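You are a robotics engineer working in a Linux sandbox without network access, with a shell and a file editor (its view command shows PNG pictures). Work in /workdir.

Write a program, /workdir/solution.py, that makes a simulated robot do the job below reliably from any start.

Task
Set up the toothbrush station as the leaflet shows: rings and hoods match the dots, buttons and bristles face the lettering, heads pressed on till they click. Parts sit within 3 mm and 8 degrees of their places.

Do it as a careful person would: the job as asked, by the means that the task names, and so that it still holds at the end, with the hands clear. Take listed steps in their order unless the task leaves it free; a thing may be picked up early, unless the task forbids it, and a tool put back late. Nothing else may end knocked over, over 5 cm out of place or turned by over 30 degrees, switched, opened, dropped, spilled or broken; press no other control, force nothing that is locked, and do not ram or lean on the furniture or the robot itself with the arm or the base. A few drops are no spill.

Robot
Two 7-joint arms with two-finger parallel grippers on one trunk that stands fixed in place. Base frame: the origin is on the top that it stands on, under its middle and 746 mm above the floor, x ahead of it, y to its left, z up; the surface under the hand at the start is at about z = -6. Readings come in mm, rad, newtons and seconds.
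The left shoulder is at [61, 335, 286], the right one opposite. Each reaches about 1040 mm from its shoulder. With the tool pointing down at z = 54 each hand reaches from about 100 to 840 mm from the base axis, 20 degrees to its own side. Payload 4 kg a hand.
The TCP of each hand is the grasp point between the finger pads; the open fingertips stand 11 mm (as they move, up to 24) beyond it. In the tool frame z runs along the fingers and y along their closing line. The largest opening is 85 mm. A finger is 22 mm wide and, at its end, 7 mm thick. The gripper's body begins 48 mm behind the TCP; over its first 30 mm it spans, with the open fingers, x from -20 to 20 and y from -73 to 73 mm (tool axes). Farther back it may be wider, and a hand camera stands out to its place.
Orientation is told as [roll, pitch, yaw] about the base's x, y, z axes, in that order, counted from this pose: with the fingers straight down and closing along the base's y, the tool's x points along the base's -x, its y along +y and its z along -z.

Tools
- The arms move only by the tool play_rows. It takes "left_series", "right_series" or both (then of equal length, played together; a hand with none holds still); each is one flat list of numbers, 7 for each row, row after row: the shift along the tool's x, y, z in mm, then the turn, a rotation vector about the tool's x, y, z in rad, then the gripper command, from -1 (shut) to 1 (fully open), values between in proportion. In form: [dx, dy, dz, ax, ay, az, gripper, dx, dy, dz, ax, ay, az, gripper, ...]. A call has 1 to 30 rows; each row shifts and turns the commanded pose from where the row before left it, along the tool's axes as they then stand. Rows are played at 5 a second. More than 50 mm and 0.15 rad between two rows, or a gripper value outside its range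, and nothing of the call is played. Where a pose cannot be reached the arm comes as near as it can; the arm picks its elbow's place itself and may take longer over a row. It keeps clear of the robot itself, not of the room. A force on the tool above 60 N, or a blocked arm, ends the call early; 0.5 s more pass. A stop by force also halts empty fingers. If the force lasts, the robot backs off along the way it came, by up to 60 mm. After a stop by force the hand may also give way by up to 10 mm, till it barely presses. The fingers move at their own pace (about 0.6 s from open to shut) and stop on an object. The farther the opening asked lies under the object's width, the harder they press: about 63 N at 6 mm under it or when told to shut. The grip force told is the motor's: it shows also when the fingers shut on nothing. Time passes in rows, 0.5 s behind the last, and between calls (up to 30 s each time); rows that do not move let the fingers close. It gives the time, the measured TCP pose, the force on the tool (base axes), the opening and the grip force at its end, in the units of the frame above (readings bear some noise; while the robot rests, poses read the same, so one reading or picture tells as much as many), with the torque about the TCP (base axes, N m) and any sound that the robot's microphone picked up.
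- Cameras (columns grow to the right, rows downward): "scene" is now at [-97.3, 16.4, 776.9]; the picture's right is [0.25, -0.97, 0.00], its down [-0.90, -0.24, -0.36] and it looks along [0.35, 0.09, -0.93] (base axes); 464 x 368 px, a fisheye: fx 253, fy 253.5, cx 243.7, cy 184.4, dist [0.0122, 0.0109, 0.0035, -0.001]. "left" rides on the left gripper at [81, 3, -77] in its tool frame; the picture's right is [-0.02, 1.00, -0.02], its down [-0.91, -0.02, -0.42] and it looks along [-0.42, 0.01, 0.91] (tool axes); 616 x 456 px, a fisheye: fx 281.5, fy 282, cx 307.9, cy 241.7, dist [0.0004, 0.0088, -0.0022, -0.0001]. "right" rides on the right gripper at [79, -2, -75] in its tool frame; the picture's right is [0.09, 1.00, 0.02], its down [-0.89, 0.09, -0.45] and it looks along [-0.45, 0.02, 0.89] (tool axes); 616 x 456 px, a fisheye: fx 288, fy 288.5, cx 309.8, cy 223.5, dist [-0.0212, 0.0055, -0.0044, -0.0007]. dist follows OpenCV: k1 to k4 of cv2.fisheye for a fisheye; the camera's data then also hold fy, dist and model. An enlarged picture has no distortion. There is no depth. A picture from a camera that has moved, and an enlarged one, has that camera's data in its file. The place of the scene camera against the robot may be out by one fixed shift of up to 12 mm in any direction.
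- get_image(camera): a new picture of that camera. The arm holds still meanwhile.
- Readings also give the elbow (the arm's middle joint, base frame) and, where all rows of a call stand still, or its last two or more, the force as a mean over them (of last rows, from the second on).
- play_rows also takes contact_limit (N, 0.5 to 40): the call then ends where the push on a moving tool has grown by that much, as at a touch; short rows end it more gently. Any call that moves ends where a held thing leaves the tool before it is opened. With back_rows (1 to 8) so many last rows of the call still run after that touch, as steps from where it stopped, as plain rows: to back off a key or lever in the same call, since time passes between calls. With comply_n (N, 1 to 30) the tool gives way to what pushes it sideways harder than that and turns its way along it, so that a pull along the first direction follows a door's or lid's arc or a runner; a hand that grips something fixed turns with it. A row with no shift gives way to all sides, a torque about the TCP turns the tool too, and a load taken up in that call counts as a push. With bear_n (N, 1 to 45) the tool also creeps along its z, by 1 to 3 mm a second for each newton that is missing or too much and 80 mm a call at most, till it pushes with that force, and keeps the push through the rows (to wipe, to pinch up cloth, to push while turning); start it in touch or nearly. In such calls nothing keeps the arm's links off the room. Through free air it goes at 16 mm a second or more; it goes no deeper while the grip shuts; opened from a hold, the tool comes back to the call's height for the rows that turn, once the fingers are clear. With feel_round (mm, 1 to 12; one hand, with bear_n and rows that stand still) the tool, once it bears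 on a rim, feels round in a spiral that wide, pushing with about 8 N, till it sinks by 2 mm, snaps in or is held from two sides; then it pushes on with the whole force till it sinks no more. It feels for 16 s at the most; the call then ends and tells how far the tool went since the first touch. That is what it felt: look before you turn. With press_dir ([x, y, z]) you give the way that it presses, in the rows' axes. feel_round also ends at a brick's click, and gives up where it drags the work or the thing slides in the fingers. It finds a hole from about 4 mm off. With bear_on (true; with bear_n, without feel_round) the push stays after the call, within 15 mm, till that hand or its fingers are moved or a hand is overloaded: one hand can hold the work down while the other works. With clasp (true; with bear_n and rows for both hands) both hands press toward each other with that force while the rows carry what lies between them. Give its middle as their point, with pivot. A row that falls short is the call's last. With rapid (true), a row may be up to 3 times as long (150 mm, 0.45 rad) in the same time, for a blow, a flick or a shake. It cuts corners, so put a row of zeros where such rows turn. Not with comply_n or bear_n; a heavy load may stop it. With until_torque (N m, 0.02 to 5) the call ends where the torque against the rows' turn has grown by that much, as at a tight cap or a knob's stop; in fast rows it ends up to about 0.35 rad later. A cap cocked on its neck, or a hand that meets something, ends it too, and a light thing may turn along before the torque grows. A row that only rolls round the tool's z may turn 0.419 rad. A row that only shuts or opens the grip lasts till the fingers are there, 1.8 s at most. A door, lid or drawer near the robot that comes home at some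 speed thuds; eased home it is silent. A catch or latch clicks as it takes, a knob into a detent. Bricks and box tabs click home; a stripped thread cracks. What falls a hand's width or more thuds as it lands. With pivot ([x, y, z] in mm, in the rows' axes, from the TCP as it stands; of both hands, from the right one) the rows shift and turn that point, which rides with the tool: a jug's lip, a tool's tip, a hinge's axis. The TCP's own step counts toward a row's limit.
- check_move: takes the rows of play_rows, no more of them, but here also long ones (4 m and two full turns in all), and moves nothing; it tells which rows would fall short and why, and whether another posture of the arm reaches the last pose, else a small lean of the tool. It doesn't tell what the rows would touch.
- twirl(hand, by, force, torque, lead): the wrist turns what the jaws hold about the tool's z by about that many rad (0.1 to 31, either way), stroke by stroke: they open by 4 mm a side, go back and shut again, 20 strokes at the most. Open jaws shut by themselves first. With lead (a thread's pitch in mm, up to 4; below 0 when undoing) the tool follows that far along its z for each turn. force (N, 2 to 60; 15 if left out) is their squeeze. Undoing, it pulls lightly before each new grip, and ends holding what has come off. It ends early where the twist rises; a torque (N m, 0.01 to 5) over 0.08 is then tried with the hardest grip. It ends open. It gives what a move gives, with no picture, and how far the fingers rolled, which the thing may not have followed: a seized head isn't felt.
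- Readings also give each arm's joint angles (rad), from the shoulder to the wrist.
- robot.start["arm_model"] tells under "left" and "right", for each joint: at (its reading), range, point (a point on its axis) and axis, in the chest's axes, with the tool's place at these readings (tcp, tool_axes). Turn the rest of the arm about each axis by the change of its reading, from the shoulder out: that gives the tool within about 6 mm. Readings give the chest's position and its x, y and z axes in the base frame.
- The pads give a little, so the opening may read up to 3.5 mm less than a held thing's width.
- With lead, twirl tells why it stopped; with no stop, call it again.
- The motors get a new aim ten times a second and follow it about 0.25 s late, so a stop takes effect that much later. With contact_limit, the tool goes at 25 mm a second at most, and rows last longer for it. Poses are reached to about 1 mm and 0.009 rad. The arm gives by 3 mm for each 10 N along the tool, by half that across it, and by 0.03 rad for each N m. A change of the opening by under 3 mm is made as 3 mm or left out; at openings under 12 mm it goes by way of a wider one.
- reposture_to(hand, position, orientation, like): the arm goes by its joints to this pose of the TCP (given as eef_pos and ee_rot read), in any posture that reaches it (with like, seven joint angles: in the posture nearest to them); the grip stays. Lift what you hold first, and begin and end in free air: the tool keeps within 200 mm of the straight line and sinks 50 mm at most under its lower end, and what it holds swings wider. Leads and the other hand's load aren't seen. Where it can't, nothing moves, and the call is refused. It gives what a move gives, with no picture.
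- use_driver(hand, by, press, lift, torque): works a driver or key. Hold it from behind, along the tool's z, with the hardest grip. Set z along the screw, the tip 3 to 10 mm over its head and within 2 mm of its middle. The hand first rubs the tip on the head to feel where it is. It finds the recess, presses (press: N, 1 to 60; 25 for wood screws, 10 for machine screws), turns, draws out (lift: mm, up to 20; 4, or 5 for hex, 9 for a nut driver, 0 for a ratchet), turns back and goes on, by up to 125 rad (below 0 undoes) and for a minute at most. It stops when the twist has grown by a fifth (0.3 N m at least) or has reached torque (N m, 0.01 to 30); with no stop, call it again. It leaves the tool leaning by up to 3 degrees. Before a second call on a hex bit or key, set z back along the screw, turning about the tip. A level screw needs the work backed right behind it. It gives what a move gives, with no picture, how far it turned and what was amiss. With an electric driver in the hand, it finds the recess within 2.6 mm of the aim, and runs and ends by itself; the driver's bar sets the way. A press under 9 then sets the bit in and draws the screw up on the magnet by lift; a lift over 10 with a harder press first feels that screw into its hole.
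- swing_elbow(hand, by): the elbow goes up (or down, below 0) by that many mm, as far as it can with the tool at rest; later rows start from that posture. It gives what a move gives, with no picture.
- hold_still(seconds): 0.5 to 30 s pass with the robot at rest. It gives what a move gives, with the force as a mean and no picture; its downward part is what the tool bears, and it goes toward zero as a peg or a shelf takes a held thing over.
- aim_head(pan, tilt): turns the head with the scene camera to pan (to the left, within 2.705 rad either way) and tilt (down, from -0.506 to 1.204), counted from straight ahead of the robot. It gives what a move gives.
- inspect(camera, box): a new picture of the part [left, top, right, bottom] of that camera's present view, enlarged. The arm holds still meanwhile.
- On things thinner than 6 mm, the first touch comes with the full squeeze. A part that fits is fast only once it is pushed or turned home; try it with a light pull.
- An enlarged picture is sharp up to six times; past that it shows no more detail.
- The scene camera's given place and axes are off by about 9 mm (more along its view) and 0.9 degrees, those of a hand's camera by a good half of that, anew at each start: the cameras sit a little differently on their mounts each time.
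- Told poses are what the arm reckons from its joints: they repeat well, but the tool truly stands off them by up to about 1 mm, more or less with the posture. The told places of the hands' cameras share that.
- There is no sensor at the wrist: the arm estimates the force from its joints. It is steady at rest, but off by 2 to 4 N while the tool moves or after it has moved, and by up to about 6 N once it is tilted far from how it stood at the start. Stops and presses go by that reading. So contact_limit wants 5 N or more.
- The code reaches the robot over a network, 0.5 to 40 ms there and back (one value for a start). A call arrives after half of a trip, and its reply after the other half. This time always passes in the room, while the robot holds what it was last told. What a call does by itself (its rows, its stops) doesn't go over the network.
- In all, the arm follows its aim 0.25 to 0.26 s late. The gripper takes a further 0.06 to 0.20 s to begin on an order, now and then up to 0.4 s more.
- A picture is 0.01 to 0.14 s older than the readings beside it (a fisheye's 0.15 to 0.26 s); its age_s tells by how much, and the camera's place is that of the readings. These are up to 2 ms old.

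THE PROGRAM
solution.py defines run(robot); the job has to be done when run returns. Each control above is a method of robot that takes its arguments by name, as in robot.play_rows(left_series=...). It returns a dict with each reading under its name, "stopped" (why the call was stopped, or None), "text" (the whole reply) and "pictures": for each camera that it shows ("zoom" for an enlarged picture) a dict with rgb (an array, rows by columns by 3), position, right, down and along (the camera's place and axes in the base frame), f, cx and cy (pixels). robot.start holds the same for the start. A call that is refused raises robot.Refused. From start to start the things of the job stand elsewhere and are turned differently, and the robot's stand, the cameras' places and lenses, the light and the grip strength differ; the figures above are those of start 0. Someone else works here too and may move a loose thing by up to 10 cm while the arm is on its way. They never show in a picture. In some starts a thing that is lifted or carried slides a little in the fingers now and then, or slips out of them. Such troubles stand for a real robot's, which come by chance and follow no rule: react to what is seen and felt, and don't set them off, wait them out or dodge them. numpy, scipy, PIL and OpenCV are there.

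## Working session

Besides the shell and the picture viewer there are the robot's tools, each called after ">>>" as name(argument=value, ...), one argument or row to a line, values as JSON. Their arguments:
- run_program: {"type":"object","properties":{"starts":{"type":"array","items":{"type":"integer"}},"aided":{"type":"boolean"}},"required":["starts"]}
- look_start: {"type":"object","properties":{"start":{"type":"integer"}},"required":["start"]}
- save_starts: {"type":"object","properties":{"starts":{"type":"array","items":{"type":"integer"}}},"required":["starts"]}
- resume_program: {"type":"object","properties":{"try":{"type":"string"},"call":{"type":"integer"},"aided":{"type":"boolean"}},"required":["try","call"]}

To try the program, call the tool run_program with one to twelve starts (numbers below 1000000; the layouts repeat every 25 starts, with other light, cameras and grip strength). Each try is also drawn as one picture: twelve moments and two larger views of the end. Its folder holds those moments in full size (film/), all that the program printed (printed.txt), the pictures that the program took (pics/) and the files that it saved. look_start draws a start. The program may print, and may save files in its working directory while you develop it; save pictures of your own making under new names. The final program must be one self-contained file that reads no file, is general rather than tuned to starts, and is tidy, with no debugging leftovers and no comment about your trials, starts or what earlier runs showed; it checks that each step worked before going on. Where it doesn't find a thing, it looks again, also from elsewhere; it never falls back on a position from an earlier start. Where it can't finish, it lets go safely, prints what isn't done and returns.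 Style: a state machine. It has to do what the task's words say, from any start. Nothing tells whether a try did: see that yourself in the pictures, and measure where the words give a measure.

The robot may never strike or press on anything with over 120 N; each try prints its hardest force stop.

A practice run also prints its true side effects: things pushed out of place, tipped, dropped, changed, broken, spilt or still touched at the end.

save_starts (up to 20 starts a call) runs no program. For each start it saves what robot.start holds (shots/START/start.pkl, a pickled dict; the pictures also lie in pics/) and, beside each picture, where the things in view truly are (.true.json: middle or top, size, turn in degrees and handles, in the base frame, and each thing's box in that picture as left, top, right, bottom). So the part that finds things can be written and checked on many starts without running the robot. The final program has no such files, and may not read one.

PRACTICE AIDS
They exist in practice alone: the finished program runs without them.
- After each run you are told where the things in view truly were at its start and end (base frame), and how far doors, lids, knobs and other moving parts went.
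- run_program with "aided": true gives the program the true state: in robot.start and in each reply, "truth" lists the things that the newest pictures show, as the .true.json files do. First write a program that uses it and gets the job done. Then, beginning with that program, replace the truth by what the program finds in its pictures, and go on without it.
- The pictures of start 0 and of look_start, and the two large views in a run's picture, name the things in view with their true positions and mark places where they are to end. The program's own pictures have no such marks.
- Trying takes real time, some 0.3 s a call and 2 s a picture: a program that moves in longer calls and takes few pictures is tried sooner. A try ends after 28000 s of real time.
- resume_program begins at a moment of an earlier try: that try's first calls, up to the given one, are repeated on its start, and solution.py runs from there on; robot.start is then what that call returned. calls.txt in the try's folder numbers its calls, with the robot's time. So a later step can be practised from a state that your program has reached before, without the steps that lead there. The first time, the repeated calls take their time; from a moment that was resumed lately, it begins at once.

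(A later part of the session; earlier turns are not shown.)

```bash
cd /workdir && cat src/e_fit.py src/g_hand.py src/h_arm.py
```

```text
# ---------------------------------------------------------------- fitting a shape to pictures

GRAZING = 0.12
DRIFT = 0.003  # by how much of their range views from different postures disagree
SCATTER = np.vstack([np.zeros(7), np.random.default_rng(0).normal(size=(39, 7))])
# How far off a thing may be: three shifts and three turns.
ON_SUPPORT = (2, 2, 0.3, 0, 0, 0.2)
NEARBY = (2, 2, 0.3, 0.004, 0.004, 0.15)
IN_HAND = (1.5, 1, 0.5, 0.02, 0.03, 0.03)
IN_SEAT = (1.5, 1.5, 1.5, 0.02, 0.02, 0.1)
STATION_PLAY = (1.5, 1.5, 0.3, 0, 0, 0.002)
HOST_PLAY = (1.5, 1.5, 0.3, 0.005, 0.005, 0.01)

Contour = collections.namedtuple("Contour", "points normals painted")


def trace(curve, view):
    """Evenly spaced points round the convex outline of some points, with its outward normals in the picture."""
    pixels = view.project(curve)
    order = cv2.convexHull(pixels.astype(np.float32), returnPoints=False)[:, 0]
    sides = np.roll(pixels[order], -1, 0) - pixels[order]
    ends = np.cumsum(norm(sides))
    count = int(np.clip(2.5 * np.sqrt(ends[-1]), 8, 140))
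    way = (np.arange(count) + 0.5) / count * ends[-1]
    side = np.searchsorted(ends, way)
    share = ((ends[side] - way) / np.maximum(norm(sides[side]), 1e-9))[:, None]
    points = curve[order][side] * share + np.roll(curve[order], -1, 0)[side] * (1 - share)
    return points, unit(sides[side])[:, ::-1] * (1, -1)


def contour(thing, view, blockers=()):
    """The edges of a thing that a view should show; painted tells those that border its main paint."""
    solids = thing.solids()
    curves = [solid.points for solid in solids]
    for curve, facing in thing.shape.marks:
        curve = apply(thing.pose, curve)
        if unit(view.eye - curve.mean(0)) @ thing.pose[:3, :3] @ facing > GRAZING:
            curves.append(curve)
    traces = [trace(curve, view) for curve in curves]
    points, normals = (np.vstack(column) for column in zip(*traces))
    owner = np.repeat(np.arange(len(traces)), [len(found) for found, _ in traces])
    painted = np.isin(owner, [index for index, solid in enumerate(solids) if solid.paint == solids[0].paint])
    pixels = view.project(points)
    seen = view.contains(pixels, 6)
    for index, solid in enumerate(solids if len(solids) > 1 else ()):
        covered = solid.hides(points, view.eye, -0.2)
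        if solid.paint == solids[0].paint:
            covered |= painted & solid.hides(points, 2 * points - view.eye, 0.1)
        seen &= ~covered | (owner == index)
    low, high = pixels.min(0), pixels.max(0)
    for solid in (*view.screens, *blockers):
        spread = view.project(solid.points)
        if (spread.min(0) < high).all() and (spread.max(0) > low).all():
            seen[seen] = ~solid.hides(points[seen], view.eye, 0.6)
    return Contour(points[seen], normals[seen], painted[seen])


def edges_near(view, edge, reach):
    """The clearest steps of colour across a contour: their offsets in mm and their strengths from 0 to 1."""
    zoom = view.pixels_per_mm(edge.points)
    span = int(max(reach * zoom.mean(), 3)) + 3
    steps = np.arange(-span, span + 1)
    lines = view.project(edge.points)[:, None] + edge.normals[:, None] * steps[:, None]
    along = edge.normals[:, None, ::-1] * (1.5, -1.5)
    tone = tone_of(np.mean([sample(view.rgb, lines + side * along) for side in (-1, 0, 1)], 0) + 6)
    change = norm((tone[:, 4:] + tone[:, 3:-1] - tone[:, 1:-3] - tone[:, :-4]) * (1.0, 1.0, 0.5))
    change *= view.contains(lines[:, 2:-2], 4)
    before, here, after = change[:, :-2], change[:, 1:-1], change[:, 2:]
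    height = np.where((here > before) & (here >= after), here, 0)
    offsets = steps[3:-3] + 0.5 * (after - before) / np.maximum(2 * here - before - after, 1e-6)
    rows, best = np.arange(len(height))[:, None], np.argsort(-height, 1)[:, :4]
    height = height[rows, best]
    strength = ramp(height, 0.04, 0.14) * np.sqrt(height / np.maximum(height[:, :1], 1e-6))
    return np.where(height > 0, offsets[rows, best], 0) / zoom[:, None], strength


def blur_of(view, edge):
    """How closely, in mm, a contour can be expected to meet the edges in a view."""
    zoom = view.pixels_per_mm(edge.points)
    return np.hypot(0.8 / zoom, 0.2 + view.focal / zoom / 1000)


def looks_round(thing, views):
    """Whether the views can't tell how a thing is turned about its own axis."""
    if thing.kind == "handle":
        return all(unit(thing.middle - view.eye) @ thing.pose[:3, 1] < 1.5 * GRAZING for view in views)
    return SYMMETRY[thing.kind] > 2


def descend(errors, slopes, offsets, strength, blur, slack):
    """Moves each of many guessed errors to where it meets most edges. Returns the likeliest outcome."""
    for share in (1.0, 1.0, 0.8, 0.6, 0.5, 0.4, 0.3):
        gaps = offsets - (errors @ slopes.T)[..., None]
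        weights = strength * np.exp(-0.5 * gaps ** 2 / ((share * slack) ** 2 + blur[:, None] ** 2))
        support = weights.sum(-1) + 0.15
        likelihood = 0.25 * np.log(support).sum(-1) - 0.5 * (errors ** 2).sum(-1)
        weights *= (0.25 / support / blur ** 2)[..., None]
        normal = (slopes.T * weights.sum(-1)[:, None]) @ slopes + np.eye(slopes.shape[1])
        errors = np.linalg.solve(normal, ((weights * offsets).sum(-1) @ slopes)[..., None])[..., 0]
    return errors[likelihood.argmax()]


def fit(thing, views, spread, blockers=(), frame=None, reach=5.0):
    """The thing moved onto the edges in views.

    spread tells how far it may be off: three shifts and three turns, along the axes of frame."""
    frame = shift(thing.point((0, 0, thing.shape.middle[2]))) if frame is None else frame
    drifts = [DRIFT * norm(view.eye - thing.middle) * (len(views) > 1) for view in views]
    spread = np.array([*spread, 0.03 * (thing.kind == "leaflet"), *np.repeat(drifts, 2)])
    if looks_round(thing, views) and abs(thing.pose[:3, 2] @ frame[:3, 2]) > 0.9:
        spread[5] = 0
    error = np.zeros(len(spread))

    def moved():
        step = error * spread
        return thing.at(frame @ shift(step[:3]) @ turn(step[3:6]) @ inverse(frame) @ thing.pose).grown(step[6])

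    for width, guesses in ((reach, 1.3 * SCATTER), (reach / 2, 0.6 * SCATTER[:12]), (1.5, SCATTER[:1])):
        columns, found = [], moved()
        for index, view in enumerate(views):
            own = slice(7 + 2 * index, 9 + 2 * index)
            edge = contour(found, view, blockers)
            if len(edge.points) < 6:
                continue
            edge.points[:] += view.pose[:3, :2] @ (error * spread)[own]
            pixels = view.project(edge.points)
            across = (edge.normals @ view.matrix[:2, :3]
                      - (edge.normals * pixels).sum(1)[:, None] * view.matrix[2, :3]) / view.focal
            lever = np.cross(edge.points - frame[:3, 3], across)
            swell = ((edge.points - thing.pose[:3, 3]) * across).sum(1)
            slopes = np.zeros((len(across), len(spread)))
            slopes[:, :7] = np.column_stack([across @ frame[:3, :3], lever @ frame[:3, :3], swell])
            slopes[:, own] = edge.normals
            slopes *= spread
            offsets, strength = edges_near(view, edge, width)
            columns.append((slopes, offsets + (slopes @ error)[:, None], strength, blur_of(view, edge)))
        if not columns:
            break
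        guesses = error + np.pad(guesses, ((0, 0), (0, 2 * len(views))))
        error = descend(guesses, *(np.concatenate(column) for column in zip(*columns)), width / 4)
    return moved()


def agreement(thing, views, blockers=()):
    """The shares of a thing's visible contour that lie on edges and that have its paint inside."""
    hits, paints = [], []
    for view in views:
        edge = contour(thing, view, blockers)
        if len(edge.points) < 6:
            continue
        offsets, strength = edges_near(view, edge, 1.5)
        blur = blur_of(view, edge)
        hits += list((np.minimum(1.5 * strength, 1) * np.exp(-0.25 * (offsets / blur[:, None]) ** 2)).max(1))
        depth = (blur + 0.7) * view.pixels_per_mm(edge.points)
        if thing.paint in (*HUES, *GREYS):
            inside = view.project(edge.points) - edge.normals * depth[:, None]
            paints += list(view.share(thing.paint, inside)[edge.painted])
    return sum(hits) / (len(hits) + 3), sum(paints) / (len(paints) + 3)


def best_fit(guesses, views, spread, blockers=(), frame=None):
    """Fits each guess. Returns the one that the views bear out best with least change, the first if in doubt."""
    found = [fit(guess, views, spread, blockers, frame) for guess in guesses]
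    scores = np.array([agreement(thing, views, blockers) for thing in found]) @ (1, 0.3)
    scores -= [0.02 * norm(thing.middle - guess.middle) for thing, guess in zip(found, guesses)]
    scores[0] += 0.04
    return found[scores.argmax()]
# ---------------------------------------------------------------- the hand's body

FULL_OPENING = 85.0


def hand_pose(position, azimuth, tilt=0.0):
    """The tool pointing down with its camera toward azimuth; a tilt above 0 lowers the camera."""
    return standing(position, azimuth) @ turn(Y * tilt) @ turn(X * np.pi)


def tip_reach(opening):
    """How far the fingertips stand beyond the TCP."""
    return np.sqrt(57.0 ** 2 - (opening / 2 - 6) ** 2) - 32.7


@functools.lru_cache(None)
def finger_solids(opening):
    inner, tip = opening / 2, tip_reach(opening)
    elbow = 69 - 7 * (opening / FULL_OPENING) ** 2
    solids = []
    for side in (-1, 1):
        def plate(half, *section):
            return np.array([(x, side * y, z) for x in (-half, half) for y, z in section])

        pad = side * inner, side * (inner + 7.5)
        solids += [
            Solid("pad", corners((-11, 11), pad, (tip - 38, tip - 3.5)), corners((-7.5, 7.5), pad, [tip])),
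            Solid("back", plate(8, (inner + 7, tip - 3), (inner + 14, tip - 6), (inner + 14, tip - 40),
                                (inner + 7, tip - 40))),
            Solid("knuckle", plate(13.5, (inner + 1, tip - 38), (inner + 14, tip - 37), (inner + 30, tip - 43),
                                   (inner + 33, tip - 52), (inner + 1, tip - 52))),
            Solid("link", plate(19.5, (inner + 19, tip - 51), (inner + 24, tip - 44), (inner + 32, tip - 47),
                                (elbow + 6, -88), (elbow - 6, -94))),
            Solid("link", plate(19.5, (inner + 1, tip - 40), (inner + 13, tip - 40), (inner + 14, tip - 48),
                                (20, -80), (7, -76)))]
    return solids


PALM = Solid("palm", corners((-19, 19), (-22, 22), [-49]), corners((-19, 19), (-42, 42), (-75, -100)))
BODY_SOLIDS = [
    PALM,
    lathe("wrist", (-92, 38), (-260, 40), (-330, 48)),
    Solid("plug", corners((-58, -33), (-18, 18), (-83, -122))),
    Solid("camera", corners((62, 98), (-16, 16), (-76, -118))),
    Solid("visor", corners((30, 78), (-46, 46), (-133, -175)))]


@functools.lru_cache(None)
def hand_skin(opening):
    """Points all over the hand, in the tool's frame."""
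    return np.vstack([solid.skin(8 if solid.paint == "link" else 4) for solid in finger_solids(opening)]
                     + [solid.skin(12) for solid in BODY_SOLIDS])


def lowest_point(pose, opening):
    return (hand_skin(round(opening)) @ pose[2, :3]).min() + pose[2, 3]
# ---------------------------------------------------------------- an arm

ROW_TIME = 0.2
TRAVEL_Z = 330.0
GIVE = 0.33  # mm for each newton along the tool
TOLD_ZERO = np.diag([-1.0, 1.0, -1.0])


class Halted(Exception):
    """A move ended before its goal."""


class Arm:
    """One arm with its hand camera. aim is the commanded pose of the tool, pose the measured one."""

    def __init__(self, robot, name):
        self.robot = robot
        self.name = name
        model = robot.start["arm_model"][name]
        axes, points = np.array(model["axis"]), np.array(model["point"])
        self.shoulder = np.array(robot.start["chest position"]) + (*points[0, :2], points[1, 2])
        self.side = np.sign(self.shoulder[1])
        links = np.diff([points[1], points[3], points[5], model["tcp"]], axis=0)
        self.links = norm(links)
        self.senses = np.sign([axes[0, 2], 1, 1, 1, axes[4] @ links[1], 1, axes[6] @ links[2]])
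        self.asked = FULL_OPENING
        self.clicks = 0
        self.failed = []
        picture = robot.start["pictures"][name]
        self.camera = Camera(name, picture)
        self.read(robot.start)
        self.aim = self.pose
        self.mount = inverse(self.pose) @ told_pose(picture)

    def read(self, reply):
        self.pose = shift(reply[f"{self.name}_eef_pos"] + self.camera.bias)
        self.pose[:3, :3] = Rotation.from_euler("xyz", reply[f"{self.name}_ee_rot"]).as_matrix() @ TOLD_ZERO
        self.force = np.array(reply.get(f"{self.name}_mean force", reply[f"{self.name}_ft_force"]))
        self.opening = reply[f"{self.name}_opening"]
        self.squeeze = reply[f"{self.name}_gripper_force"]
        self.joints = np.array(reply[f"{self.name}_joint angles"]) * self.senses
        self.text = reply["text"]
        self.clicks += any(sound in self.text.partition("heard:")[2] for sound in ("snap", "click"))

    def wrist(self, pose):
        """Where the wrist is at a pose of the tool, seen from the shoulder."""
        return pose[:3, 3] - pose[:3, 2] * self.links[2] - self.shoulder

    def posture(self, pose, strict=True):
        """The joint angles that reach a pose with the elbow straight up; if strict, None near a limit."""
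        wrist = self.wrist(pose)
        upper, fore, _ = self.links
        span, pan = np.clip(norm(wrist), upper - fore + 1, upper + fore - 1), heading(wrist)
        lift = np.arccos(unit(wrist)[2]) - np.arccos((upper ** 2 + span ** 2 - fore ** 2) / (2 * upper * span))
        bend = np.arccos((span ** 2 - upper ** 2 - fore ** 2) / (2 * upper * fore))
        rest = inverse(turn(Z * pan) @ turn(Y * (lift + bend))) @ pose @ turn(Z * np.pi)
        twist, nod, roll = heading(rest[:, 2]), lean_of(rest), np.arctan2(rest[2, 1], -rest[2, 0])
        at_mast = self.side * wrist[1] < -275 and abs(pan) > 1.42
        within = (norm(wrist[:2]) > 90 and not at_mast and abs(pan) < 2.6 and 0.35 < bend < 2.49 and abs(twist) < 2.2
                  and 0.15 < nod < 1.95 and abs(roll) < 2.95)
        return np.array([pan, lift, 0.0, bend, twist, nod, roll]) if within or not strict else None

    def reached(self, posture):
        """The tool's pose at these joint angles."""
        pan, lift, swivel, bend, twist, nod, roll = posture
        upper, fore, tool = (Z * length for length in self.links)
        return (standing(self.shoulder, pan) @ turn(Y * lift) @ standing(upper, swivel) @ turn(Y * bend)
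                @ standing(fore, twist) @ turn(Y * nod) @ standing(tool, roll + np.pi))

    def overhead(self, pose):
        """The pose at travel height above this one, leaning less if the wrist needs that; None out of reach."""
        pose = at_height(pose, TRAVEL_Z)
        for share in (0, 0.15, 0.3):
            option = pose @ turn(np.cross(pose[2, :3], Z) * share)
            if self.posture(option) is not None:
                return option
        return None

    def arc(self, goal):
        """Poses at travel height, from above the tool to above a goal, that keep every joint in its range."""
        start, goal = (at_height(pose, TRAVEL_Z) if self.overhead(pose) is None else self.overhead(pose)
                       for pose in (self.aim, goal))
        first, last = self.posture(start, strict=False), self.posture(goal, strict=False)
        change = last - first
        way = abs(change[0]) * max(norm(self.wrist(pose)[:2]) for pose in (start, goal))
        count = max(way / 40, norm((goal - start)[:3, 3]) / 35, abs(change[6] - change[0]) / 0.12, abs(change[4]) / 0.12)
        return [at_height(self.reached(posture), TRAVEL_Z) for posture in np.linspace(first, last, int(count) + 2)]

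    def rows(self, poses, speed, turn_speed):
        """Rows that lead from the commanded pose through poses in straight lines."""
        rows, last = [], self.aim
        for pose in poses:
            way, twist = pose[:3, 3] - last[:3, 3], rotvec(inverse(last) @ pose)
            count = int(max(norm(way) / speed, norm(twist) / turn_speed) / ROW_TIME + 0.999)
            for index in range(count):
                axes = (last @ turn(twist * index / count))[:3, :3]
                rows.append([*(way @ axes / count), *(twist / count)])
            last = pose
        return rows

    def series(self, rows):
        command = np.clip(2 * self.asked / FULL_OPENING - 1, -1, 1)
        return {f"{self.name}_series": [float(value) for row in rows for value in (*row, command)]}

    def play(self, rows, goal, **options):
        """Plays rows that end at goal. Returns whether the tool got there."""
        for first in range(0, len(rows), 30):
            reply = self.robot.play_rows(**self.series(rows[first:first + 30]), **options)
            self.read(reply)
            if reply["stopped"] or "out of reach" in self.text:
                self.aim = self.pose
                return False
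        arrived = norm((goal - self.pose)[:3, 3]) < 30
        self.aim = goal if arrived else self.pose
        return arrived

    def move(self, *poses, speed=240.0, turn_speed=0.73, settle=0):
        if not self.play(self.rows(poses, speed, turn_speed) + [np.zeros(6)] * settle, poses[-1]):
            raise Halted(self.text)

    def feel(self, pose):
        """Goes straight down toward a pose. Returns whether it was stopped on the way, as by a touch."""
        if self.play(self.rows([pose], 25, 0.3), pose, contact_limit=8):
            return False
        self.aim = at_height(pose, self.pose[2, 3])
        return True

    def bear(self, force):
        """Goes down till the tool presses with about that force."""
        for _ in range(3):
            if self.force[2] < force - 6:
                self.move(shift(Z * -GIVE * (force - self.force[2])) @ self.aim, speed=15)

    def ease(self):
        """Takes the pressure off the tool."""
        self.move(at_height(self.aim, self.pose[2, 3]), speed=30)

    def grip(self, opening):
        self.asked = opening
        self.play([np.zeros(6)], self.aim)

    def swing(self, pose, posture=None, splits=3):
        """Goes to a pose by the joints, which brings the elbow up. A way that is refused is halved."""
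        posture = self.posture(pose, strict=False) if posture is None else posture
        angles = Rotation.from_matrix(pose[:3, :3] @ TOLD_ZERO).as_euler("xyz")
        try:
            reply = self.robot.reposture_to(hand=self.name, position=(pose[:3, 3] - self.camera.bias).tolist(),
                                            orientation=angles.tolist(), like=(posture * self.senses).tolist())
        except self.robot.Refused:
            if not splits:
                raise
            halfway = (self.joints + posture) / 2
            self.swing(at_height(self.reached(halfway), (self.aim + pose)[2, 3] / 2), halfway, splits - 1)
            self.swing(pose, posture, splits - 1)
        else:
            self.read(reply)
            self.aim = self.pose if reply["stopped"] else pose
            if reply["stopped"]:
                raise Halted(self.text)

    def follow(self, poses):
        """Goes along a way. Where the upper arm stands upright, rows would let the elbow wander: it swings then."""
        postures = np.array([self.posture(pose, strict=False) for pose in (self.aim, *poses)])
        wandered = np.abs(self.joints - postures[0]).max() > 0.5
        if wandered or (postures[:, 1].min() < 0.15 and np.ptp(postures[:, 0]) > 0.1):
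            height = max(TRAVEL_Z, *(pose[2, 3] for pose in poses))
            self.move(at_height(poses[0], height))
            with contextlib.suppress(self.robot.Refused):
                self.swing(at_height(poses[-1], height))
            poses = [*(at_height(pose, height) for pose in self.arc(poses[-1])), poses[-1]]
        self.move(*poses, settle=2)

    def viewpoint(self, target, distance, azimuth, tilt):
        """The tool's pose at which the camera looks straight at a target from that far."""
        pose = hand_pose((0, 0, 0), azimuth, tilt)
        lens = pose @ self.mount
        return shift(target - lens[:3, 2] * distance - lens[:3, 3]) @ pose

    def before_lens(self, points):
        return apply(inverse(self.pose @ self.mount @ self.camera.correction), points)

    def faces(self, point):
        """Whether a point lies well within the camera's field."""
        right, down, _ = unit(self.before_lens(point))
        return abs(right) < 0.64 and abs(down) < 0.5

    def look(self, points):
        """A view of the room round these points."""
        if apart(self.aim, self.pose, 1.7, 0.013):
            self.aim = self.pose
        reply = self.robot.inspect(camera=self.name, box=self.camera.box(self.before_lens(points)))
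        hand = [solid.moved(self.pose) for solid in (PALM, *finger_solids(round(self.opening)))]
        return View(self.camera, reply["pictures"]["zoom"], hand)
```

```bash
cd /workdir && cat src/f_find.py src/i_plan.py
```

```text
# ---------------------------------------------------------------- finding things

# The sides, other than the foot, on which a part can lie.
SIDES = {"timer": (X,), "beaker": (X, Z), "ring": (X,), "tray": (Y, Z), "hood": (X, Y, Z),
         "handle": (X, -X, Y, -Y), "head": (X, -X, Y, -Y)}


def resting(thing, down):
    """The thing lying on that side, with its middle above the origin."""
    planes = ConvexHull(thing.shape.points - thing.shape.middle).equations
    face = planes[(planes[:, :3] @ down / -planes[:, 3]).argmax()]
    roll = unit(np.cross(face[:3], -Z) + 1e-6 * X) * np.arccos(np.clip(-face[2], -1, 1))
    return thing.at(shift(Z * -face[3]) @ turn(roll) @ shift(-thing.shape.middle))


def spun(thing, angle):
    """The thing turned about the upright line through its middle."""
    return thing.at(standing(thing.middle, angle) @ shift(-thing.middle) @ thing.pose)


def coverage(paint, views, area, step, heights):
    """A map of an area (two corners), indexed [y, x]: the share of the views that show a paint at these heights."""
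    cells = tuple(int(count) + 1 for count in (area[1] - area[0]) / step)
    sums = np.zeros((2, *cells[::-1]), np.float32)
    for view, z in itertools.product(views, heights):
        plane = np.array([[step, 0, area[0][0]], [0, step, area[0][1]], [0, 0, z], [0, 0, 1]])
        for total, layer in zip(sums, (paint, "clear")):
            total += cv2.warpPerspective(view.layer(layer), view.matrix @ plane, cells,
                                         flags=cv2.INTER_NEAREST | cv2.WARP_INVERSE_MAP)
    return sums[0] / (sums[1] + 75 * len(heights))


def blobs(thing, views, area, z, most):
    """Places in an area at which all views show about as much of the paint as this thing has."""
    points = np.vstack([solid.points for solid in thing.solids() if solid.paint == thing.shape.solids[0].paint])
    size = np.sqrt(ConvexHull(points[:, :2]).volume / np.pi)
    step = max(size / 8, 2.5)
    low, height = z + points[:, 2].min(), np.ptp(points[:, 2])
    levels = np.array((0.2, 0.5, 0.8) if height > 2.5 * size else (0.6,))
    votes = coverage(thing.paint, views, area, step, low + levels * height) ** 2
    score = cv2.GaussianBlur(votes, (0, 0), 0.6 * size / step) - cv2.GaussianBlur(votes, (0, 0), 1.6 * size / step)
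    return [np.r_[area[0] + step * np.array(index[::-1]), 0] for index in peaks(score, int(size / step), 0.006, most)]


def best_views(thing, views, most=5, blockers=()):
    """The few views that show a thing most fully and sharply."""
    points = thing.points()[::len(thing.shape.points) // 24 + 1]
    worth = []
    for view in views:
        seen = view.shows(points)
        for solid in blockers if seen.any() else ():
            seen &= ~solid.hides(points, view.eye)
        worth.append(seen.mean() ** 2 * view.pixels_per_mm(thing.middle))
    return [views[index] for index in np.argsort(worth)[::-1][:most] if worth[index] > 0.02]


def contrast(thing, views, shifts, depth, blockers=()):
    """For each shift of a thing, how much more of its paint lies inside its contour than outside."""
    total, weight = np.zeros(len(shifts)), 6.0
    for view in views:
        edge = contour(thing, view, blockers)
        some = np.flatnonzero(edge.painted)[::edge.painted.sum() // 48 + 1]
        pixels = view.project(edge.points[some] + shifts[:, None])
        across = edge.normals[some] * np.maximum(depth * view.pixels_per_mm(edge.points[some]), 1.5)[:, None]
        inside, outside = view.share(thing.paint, np.stack([pixels - across, pixels + 1.3 * across]))
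        seen = view.share("clear", pixels + 1.3 * across)
        total += ((inside - outside) * seen).sum(1)
        weight = weight + seen.sum(1)
    return total / weight


def close_in(thing, views, blockers=(), period=0.0):
    """The thing shifted and turned on its support to where it stands out most, and how much it does."""
    radius = norm((thing.points() - thing.middle)[:, :2]).max()
    step = max(radius / 10, 1.5)
    angles = np.linspace(0, period, int(period * radius / step / 2) + 1, endpoint=False) if period > 1 else [0]
    growths = [0]
    for count in (4, 2, 2, 2):
        span = np.arange(-count, count + 1) * step
        shifts = grid(span, span, 0).reshape(-1, 3)
        options = [spun(thing, angle).grown(growth) for angle in angles for growth in growths]
        scores = np.array([contrast(option, views, shifts, max(step, 1.2), blockers) for option in options])
        which, where = np.unravel_index(scores.argmax(), scores.shape)
        thing = options[which].at(shift(shifts[where]) @ options[which].pose)
        if scores.max() < 0.15 or step < 1:
            break
        changes = np.array([0, -1, 1]) * step / radius
        angles, growths = changes if period > 1 else [0], changes / 2 if thing.kind == "leaflet" else [0]
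        step /= 2
    return thing, scores.max()


def aligned(view, thing, spread, blockers=()):
    """A view moved so that it shows a thing just where that is known to be."""
    return view.moved(thing.pose @ inverse(fit(thing, [view], spread, blockers).pose))


def shade(thing, views, blockers=()):
    """The evidence that a thing's first mark (a handle's panel, a hood's mouth) is dark wherever it should show."""
    curve, facing = thing.shape.marks[0]
    probes = [curve + unit(curve - curve.mean(0)) * (1.6 * side) for side in (-1, 1)]
    least, evidence = 0.05, 0.0
    for view in views:
        sight = unit(apply(inverse(thing.pose), view.eye) - curve.mean(0))
        if thing.kind == "handle":
            stripes = ((2, -14.7), (10, -12), (-10, -12))[:2 + (sight @ facing > 0.5)]
            least, probes = 0.12, [corners([x * np.sign(sight[0])], [y], range(40, 84, 4)) * thing.scale for x, y in stripes]
        points = apply(thing.pose, probes)
        seen = view.shows(points[:2]).all(0)
        for solid in blockers if sight @ facing > 0.05 else ():
            seen &= ~solid.hides(points[:2], view.eye).any(0)
        inside, *outside = tone_of(sample(view.rgb, view.project(points)))[..., 2]
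        darker = ramp(np.min(outside, 0) - inside, least, least + 0.3)
        evidence += ramp(sight @ facing, 0.05, 0.35) * ((darker - 0.35) * seen).mean()
    return evidence


def oriented(thing, views, blockers=()):
    """Of the ways round that give about the same contour, the one that the views bear out."""
    if thing.kind == "handle":
        twists = [turn(Z * angle) for angle in np.arange(12) * np.pi / 6]
        views = [aligned(view, thing, (1.5, 1.5, 1, 0, 0, 0), blockers) for view in views]
    elif thing.kind == "hood":
        twists = [turn(X * flip) @ turn(Z * angle) for flip in (0, np.pi) for angle in (0, QUARTER)]
    else:
        return thing
    middle = shift(thing.shape.middle)
    options = []
    for twist in twists:
        option = thing.at(thing.pose @ middle @ twist @ inverse(middle))
        option.pose = shift(Z * (thing.bottom - option.bottom)) @ option.pose
        options.append(fit(option, views, ON_SUPPORT, blockers))
    return max(options, key=lambda option: shade(option, views, blockers) + 4 * agreement(option, views, blockers)[0]
               + 0.1 * (option is options[0]))
# ---------------------------------------------------------------- choosing a grasp

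TILTS = (0.0, -0.25, 0.25, -0.5, 0.5, -0.65, 0.65, -0.8, 0.8, -2.35, 2.35)
SPARE_TILTS = tuple(side * tilt for tilt in (1.05, 1.3, QUARTER, 1.85, 2.1, 2.6, 2.9) for side in (-1, 1)) + (np.pi,)
ROOM_TO_LEAN = np.array([[-200.0, -640.0], [600.0, 470.0]])

# The tool's azimuth in a part's frame (None: whichever is level), the width between the pads, the point between them.
Grip = collections.namedtuple("Grip", "azimuth width point cost")
GRIPS = {
    "timer": [Grip(0, 24, (0, 0, 65), 0)],
    "beaker": [Grip(0, 53.5, (0, 0, 66), 0)],
    "ring": [Grip(0, 21.4, (0, 0, 4.4), 0)],
    "tray": [Grip(0, 31.6, (x, 0, 36), abs(x) / 10) for x in (0, -30, 30)],
    "hood": [Grip(0, 22.5, (0, 0, 17), 0), Grip(QUARTER, 19.3, (0, 0, 17), 0)],
    "handle": [Grip(quarters * QUARTER, (29, 26)[quarters % 2] - narrowing, (0, 0, z), cost)
               for z, narrowing, cost in ((105, 0, 0), (119, 0.8, 1.5), (129, 2.2, 3)) for quarters in range(4)],
    "head": [Grip(side * QUARTER, 11.5, (0, 0, 63), 0) for side in (-1, 1)],
}
# Grips that do for setting a part down elsewhere, though not for seating it.
SPARE_GRIPS = {
    "timer": [Grip(0, 24, (0, 0, 7), 1)],
    "beaker": [Grip(0, 48, (0, 0, 16), 1)],
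    "handle": [Grip(quarters * QUARTER, (29, 26)[quarters % 2], (0, 0, z), 2) for z in (25, 65) for quarters in range(4)],
    "head": [Grip(0, 15.5, (0, -4.6, 63), 3), Grip(np.pi, 15.5, (0, -4.6, 63), 3), Grip(None, 11.8, (0, 0, 27), 6)],
}

# pose is the tool's in the part's frame.
Grasp = collections.namedtuple("Grasp", "cost pose width spare")
# spin turns the part's frame into the one that the grasp is counted from.
Hold = collections.namedtuple("Hold", "cost spin opening")
NO_HOLD = Hold(np.inf, None, None)


class Move(collections.namedtuple("Move", "cost arm part spin grasp goal width opening")):
    """How a part gets to a goal pose. grasp is the tool's pose in the part's frame, turned by spin."""

    @property
    def pick(self):
        return self.part.pose @ self.spin @ self.grasp

    @property
    def clearance(self):
        """How far above the pick the open fingers are clear of the part."""
        return self.part.top + 8 - lowest_point(self.pick, self.opening)


def centred(held, grasp):
    """A part's pose in the tool's frame once the pads have squared it and brought it to their middle."""
    planned = inverse(grasp)
    return shift((held - planned)[:3, 3] * (1, 0, 1)) @ planned


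class Prism:
    """The upright block with rounded corners that holds some points and all below them.

    berth is the room to be left round it for being known only roughly."""

    def __init__(self, points, berth=0.0):
        flat = points[:, :2].astype(np.float32)
        centre, size, angle = cv2.minAreaRect(flat)
        spare = max(size[0] * size[1] - cv2.contourArea(cv2.convexHull(flat)), 0)
        self.centre = np.array(centre)
        self.axes = turn(Z * np.radians(angle))[:2, :2]
        self.corner = min(np.sqrt(spare / (4 - np.pi)), min(size) / 2)
        self.core = np.array(size) / 2 - self.corner
        self.top = points[:, 2].max()
        self.berth = berth
        self.bounds = [*(flat.min(0) - berth - 18).tolist(), *(points.max(0) + berth + (18, 18, 7)).tolist()]

    def beside(self, points):
        offsets = np.abs((points[..., :2] - self.centre) @ self.axes) - self.core
        return norm(np.maximum(offsets, 0)) + np.minimum(offsets.max(-1), 0) - self.corner - self.berth

    def gap(self, points):
        """The least room between the block and points; heights are known well and count double."""
        above = 2 * (points[:, 2] - self.top) - self.berth
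        low = above < 30
        return np.maximum(self.beside(points[low]), above[low]).min(initial=30.0)


def crowding(points, prisms):
    """The cost of coming so near to things; infinite at a touch."""
    (near, right, bottom), (far, left, _) = points.min(0).tolist(), points.max(0).tolist()
    cost = 0.0
    for prism in prisms:
        low_x, low_y, high_x, high_y, high_z = prism.bounds
        if low_x < far and low_y < left and near < high_x and right < high_y and bottom < high_z:
            gap = prism.gap(points)
            if gap < 1.5:
                return np.inf
            cost += (max(14 - gap, 0) / 7) ** 2
    return cost


def route(arm, goal, body, prisms, least):
    """Poses from above the tool to above a goal, just so high that body (tool frame) passes over all things."""
    poses = arm.arc(goal)
    heights = []
    for pose in poses:
        points = apply(pose, body)
        rise = least - points[:, 2].min()
        for prism in prisms:
            rise = max(rise, prism.top + 22 - points[prism.beside(points) < 40, 2].min(initial=np.inf))
        while rise < 0 and arm.posture(shift(Z * rise) @ pose) is None:
            rise += 15
        heights.append(pose[2, 3] + rise)
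    heights[0], heights[-1] = max(heights[0], arm.aim[2, 3]), max(heights[-1], goal[2, 3])
    heights = np.minimum(np.maximum.accumulate(heights), np.maximum.accumulate(heights[::-1])[::-1])
    steps = np.arange(len(poses))
    heights = (heights - 25 * np.abs(steps - steps[:, None])).max(1)
    return [at_height(pose, z) for pose, z in zip(poses, heights)]


def strain(arm, pose):
    """The cost of an arm's posture at a pose, to which it comes straight down; infinite out of reach."""
    overhead = None if arm.posture(pose) is None else arm.overhead(pose)
    if overhead is None:
        return np.inf
    above = [at_height(pose, min(pose[2, 3] + rise, 290)) for rise in (50, 110)]
    postures = [arm.posture(between) for between in (pose, *above, overhead)]
    if any(posture is None for posture in postures):
        return np.inf
    _, _, _, bend, twist, _, roll = np.array(postures).T
    wrist = (arm.wrist(pose) + arm.shoulder)[:2]
    low, high = np.minimum(ROOM_TO_LEAN[0], pose[:2, 3] - 40), np.maximum(ROOM_TO_LEAN[1], pose[:2, 3] + 40)
    if np.ptp(roll) > 2 or (wrist < low).any() or (wrist > high).any():
        return np.inf
    lean = np.pi - lean_of(pose)
    return (4 * max(bend.max() - 2.3, 0) + 2 * max(0.9 - bend.min(), 0) + 2 * max(np.abs(roll).max() - 2.2, 0)
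            + max(np.abs(twist).max() - 1.0, 0) + norm(arm.wrist(pose)) / 500 + 0.2 * abs(roll[0])
            + 1.5 * lean + 0.5 * (lean > 0.1) + 20 * max(lean - 0.85, 0)
            + 6 * sum(not apart(pose, failed, 30, 0.4) for failed in arm.failed))


def grasps_of(part, spare):
    """The ways to hold a part that keep it clear of the palm; with spare also those that can't seat it."""
    skin = np.vstack([solid.skin(8) for solid in part.shape.solids])
    level = heading(part.pose[2, :3])
    found = []
    for grip in GRIPS[part.kind] + SPARE_GRIPS.get(part.kind, []) * spare:
        width = grip.width * part.scale
        azimuths = (level, level + np.pi) if grip.azimuth is None else (grip.azimuth,)
        for azimuth, tilt in itertools.product(azimuths, TILTS + SPARE_TILTS * spare):
            pose = hand_pose(np.array(grip.point) * part.scale, azimuth, tilt) @ shift(Z * (11 - tip_reach(width)))
            if not PALM.holds(apply(inverse(pose), skin)).any():
                found.append(Grasp(grip.cost, pose, width, grip not in GRIPS[part.kind] or tilt not in TILTS))
    return found


def raised(grasp, part):
    """A grasp drawn up just so far that the fingers don't reach under the part."""
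    lack = part.bottom + 2 - lowest_point(part.pose @ grasp.pose, grasp.width)
    return grasp._replace(pose=shift(part.pose[2, :3] * max(lack, 0)) @ grasp.pose)


@functools.lru_cache(None)
def spins(kind):
    return np.array([turn(Z * 2 * np.pi * index / SYMMETRY[kind]) for index in range(SYMMETRY[kind])])


def best_hold(arm, part, grasp, prisms, cants=()):
    """How an arm can best shut or open its hand on a part with a grasp. A canted hand tips the part as it shuts."""
    turns = spins(part.kind)
    if cants:
        pads = grasp.pose @ shift(Z * 11)
        turns = np.vstack([turns @ pads @ turn(X * cant) @ inverse(pads) for cant in cants])
    poses = part.pose @ turns @ grasp.pose
    options = []
    for index in np.flatnonzero((np.abs(poses[:, 2, 1]) < 0.36) & (poses[:, 2, 2] < -0.55)):
        lack = max(part.bottom + 2 - lowest_point(poses[index], grasp.width), 0)
        pose = shift(Z * lack) @ poses[index]
        if lack < 14:
            options.append((strain(arm, pose) + 15 * abs(pose[2, 1]), turns[index], pose))
    best = NO_HOLD
    for cost, spin, pose in sorted(options, key=lambda option: option[0]):
        if cost >= best.cost:
            break
        sight = np.linspace(part.middle, (pose @ arm.mount)[:3, 3] + Z * 20, 24)[3:]
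        cost += min(crowding(sight, prisms), 30 / part.shape.radius)
        for room, extra in ((14, 0), (7, 0.7)):
            opening = round(grasp.width + room + 20 * abs(pose[2, 1]))
            total = cost + extra + crowding(apply(pose, hand_skin(opening)), prisms)
            best = Hold(total, spin, opening) if total < best.cost else best
    return best


def plan_move(part, goals, obstacles, stops=(), seating=True):
    """The first Move of the cheapest sequence that brings a part to one of the goals, or None.

    On its way the part may be set down at stops. obstacles holds the prisms for each arm."""
    poses = [*goals, *stops]
    spare = bool(stops) or not seating
    grasps = grasps_of(part, spare)
    for cants in ((), (-0.2, 0.2, -0.35, 0.35))[:1 + spare]:
        ways = [(arm, grasp, best_hold(arm, part, grasp, obstacles[arm], cants)) for arm in obstacles for grasp in grasps]
        if any(pick.cost < np.inf for *_, pick in ways):
            break
    else:
        return None
    ways = [(arm, grasp, pick) for arm, grasp, pick in ways if stops or pick.cost < np.inf]
    holds = [[NO_HOLD if seating and grasp.spare and index < len(goals) else best_hold(arm, part.at(pose), grasp, obstacles[arm])
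              for arm, grasp, _ in ways] for index, pose in enumerate(poses)]
    costs = np.array([[hold.cost for hold in row] for row in holds])
    efforts = np.array([5 + grasp.cost for _, grasp, _ in ways])
    onward = np.where(np.arange(len(poses)) < len(goals), 0, np.inf)[:, None]
    for _ in range(3):
        onward = np.minimum(onward, (costs + efforts + (costs + onward).min(0)).min(1, keepdims=True))
    spots = np.array(poses)[:, None, :3, 3]
    way = norm(spots - part.middle) + seating * norm(spots - spots[0])
    totals = efforts + [pick.cost for *_, pick in ways] + way / 200 + costs + onward
    if totals.min() == np.inf:
        return None
    where, which = np.unravel_index(totals.argmin(), totals.shape)
    arm, grasp, pick = ways[which]
    goal = poses[where] @ holds[where][which].spin
    grasp = raised(raised(grasp, part.at(part.pose @ pick.spin)), part.at(goal))
    return Move(totals.min(), arm, part, pick.spin, grasp.pose, goal, grasp.width, pick.opening)


def rock(arm, foot, axis, cycles, twist=0.0, rise=0.0, swivel=0.0):
    """Rocks a held handle about an axis through its foot while turning it, raising it or swivelling it to and fro."""
    arm.move(*(shift(foot + Z * rise * share) @ turn(axis * 0.06 * np.sin(2 * np.pi * cycles * share))
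               @ turn(Z * (twist * share + swivel * np.sin(6 * np.pi * share))) @ shift(-foot) @ arm.aim
               for share in np.linspace(0, 1, 8 * cycles + 1)))


def untwist(handle, rack):
    """The turn that frees a handle, which jams in its socket unless it stands about square; 0 if it is free."""
    askew = wrap(yaw_of(handle.pose) - yaw_of(rack.pose), np.pi)
    askew, play = (askew, 0.25) if abs(askew) < 1 else (wrap(askew, QUARTER), 0.07)
    return -askew - 0.04 * np.sign(askew) if abs(askew) > play else 0.0
```

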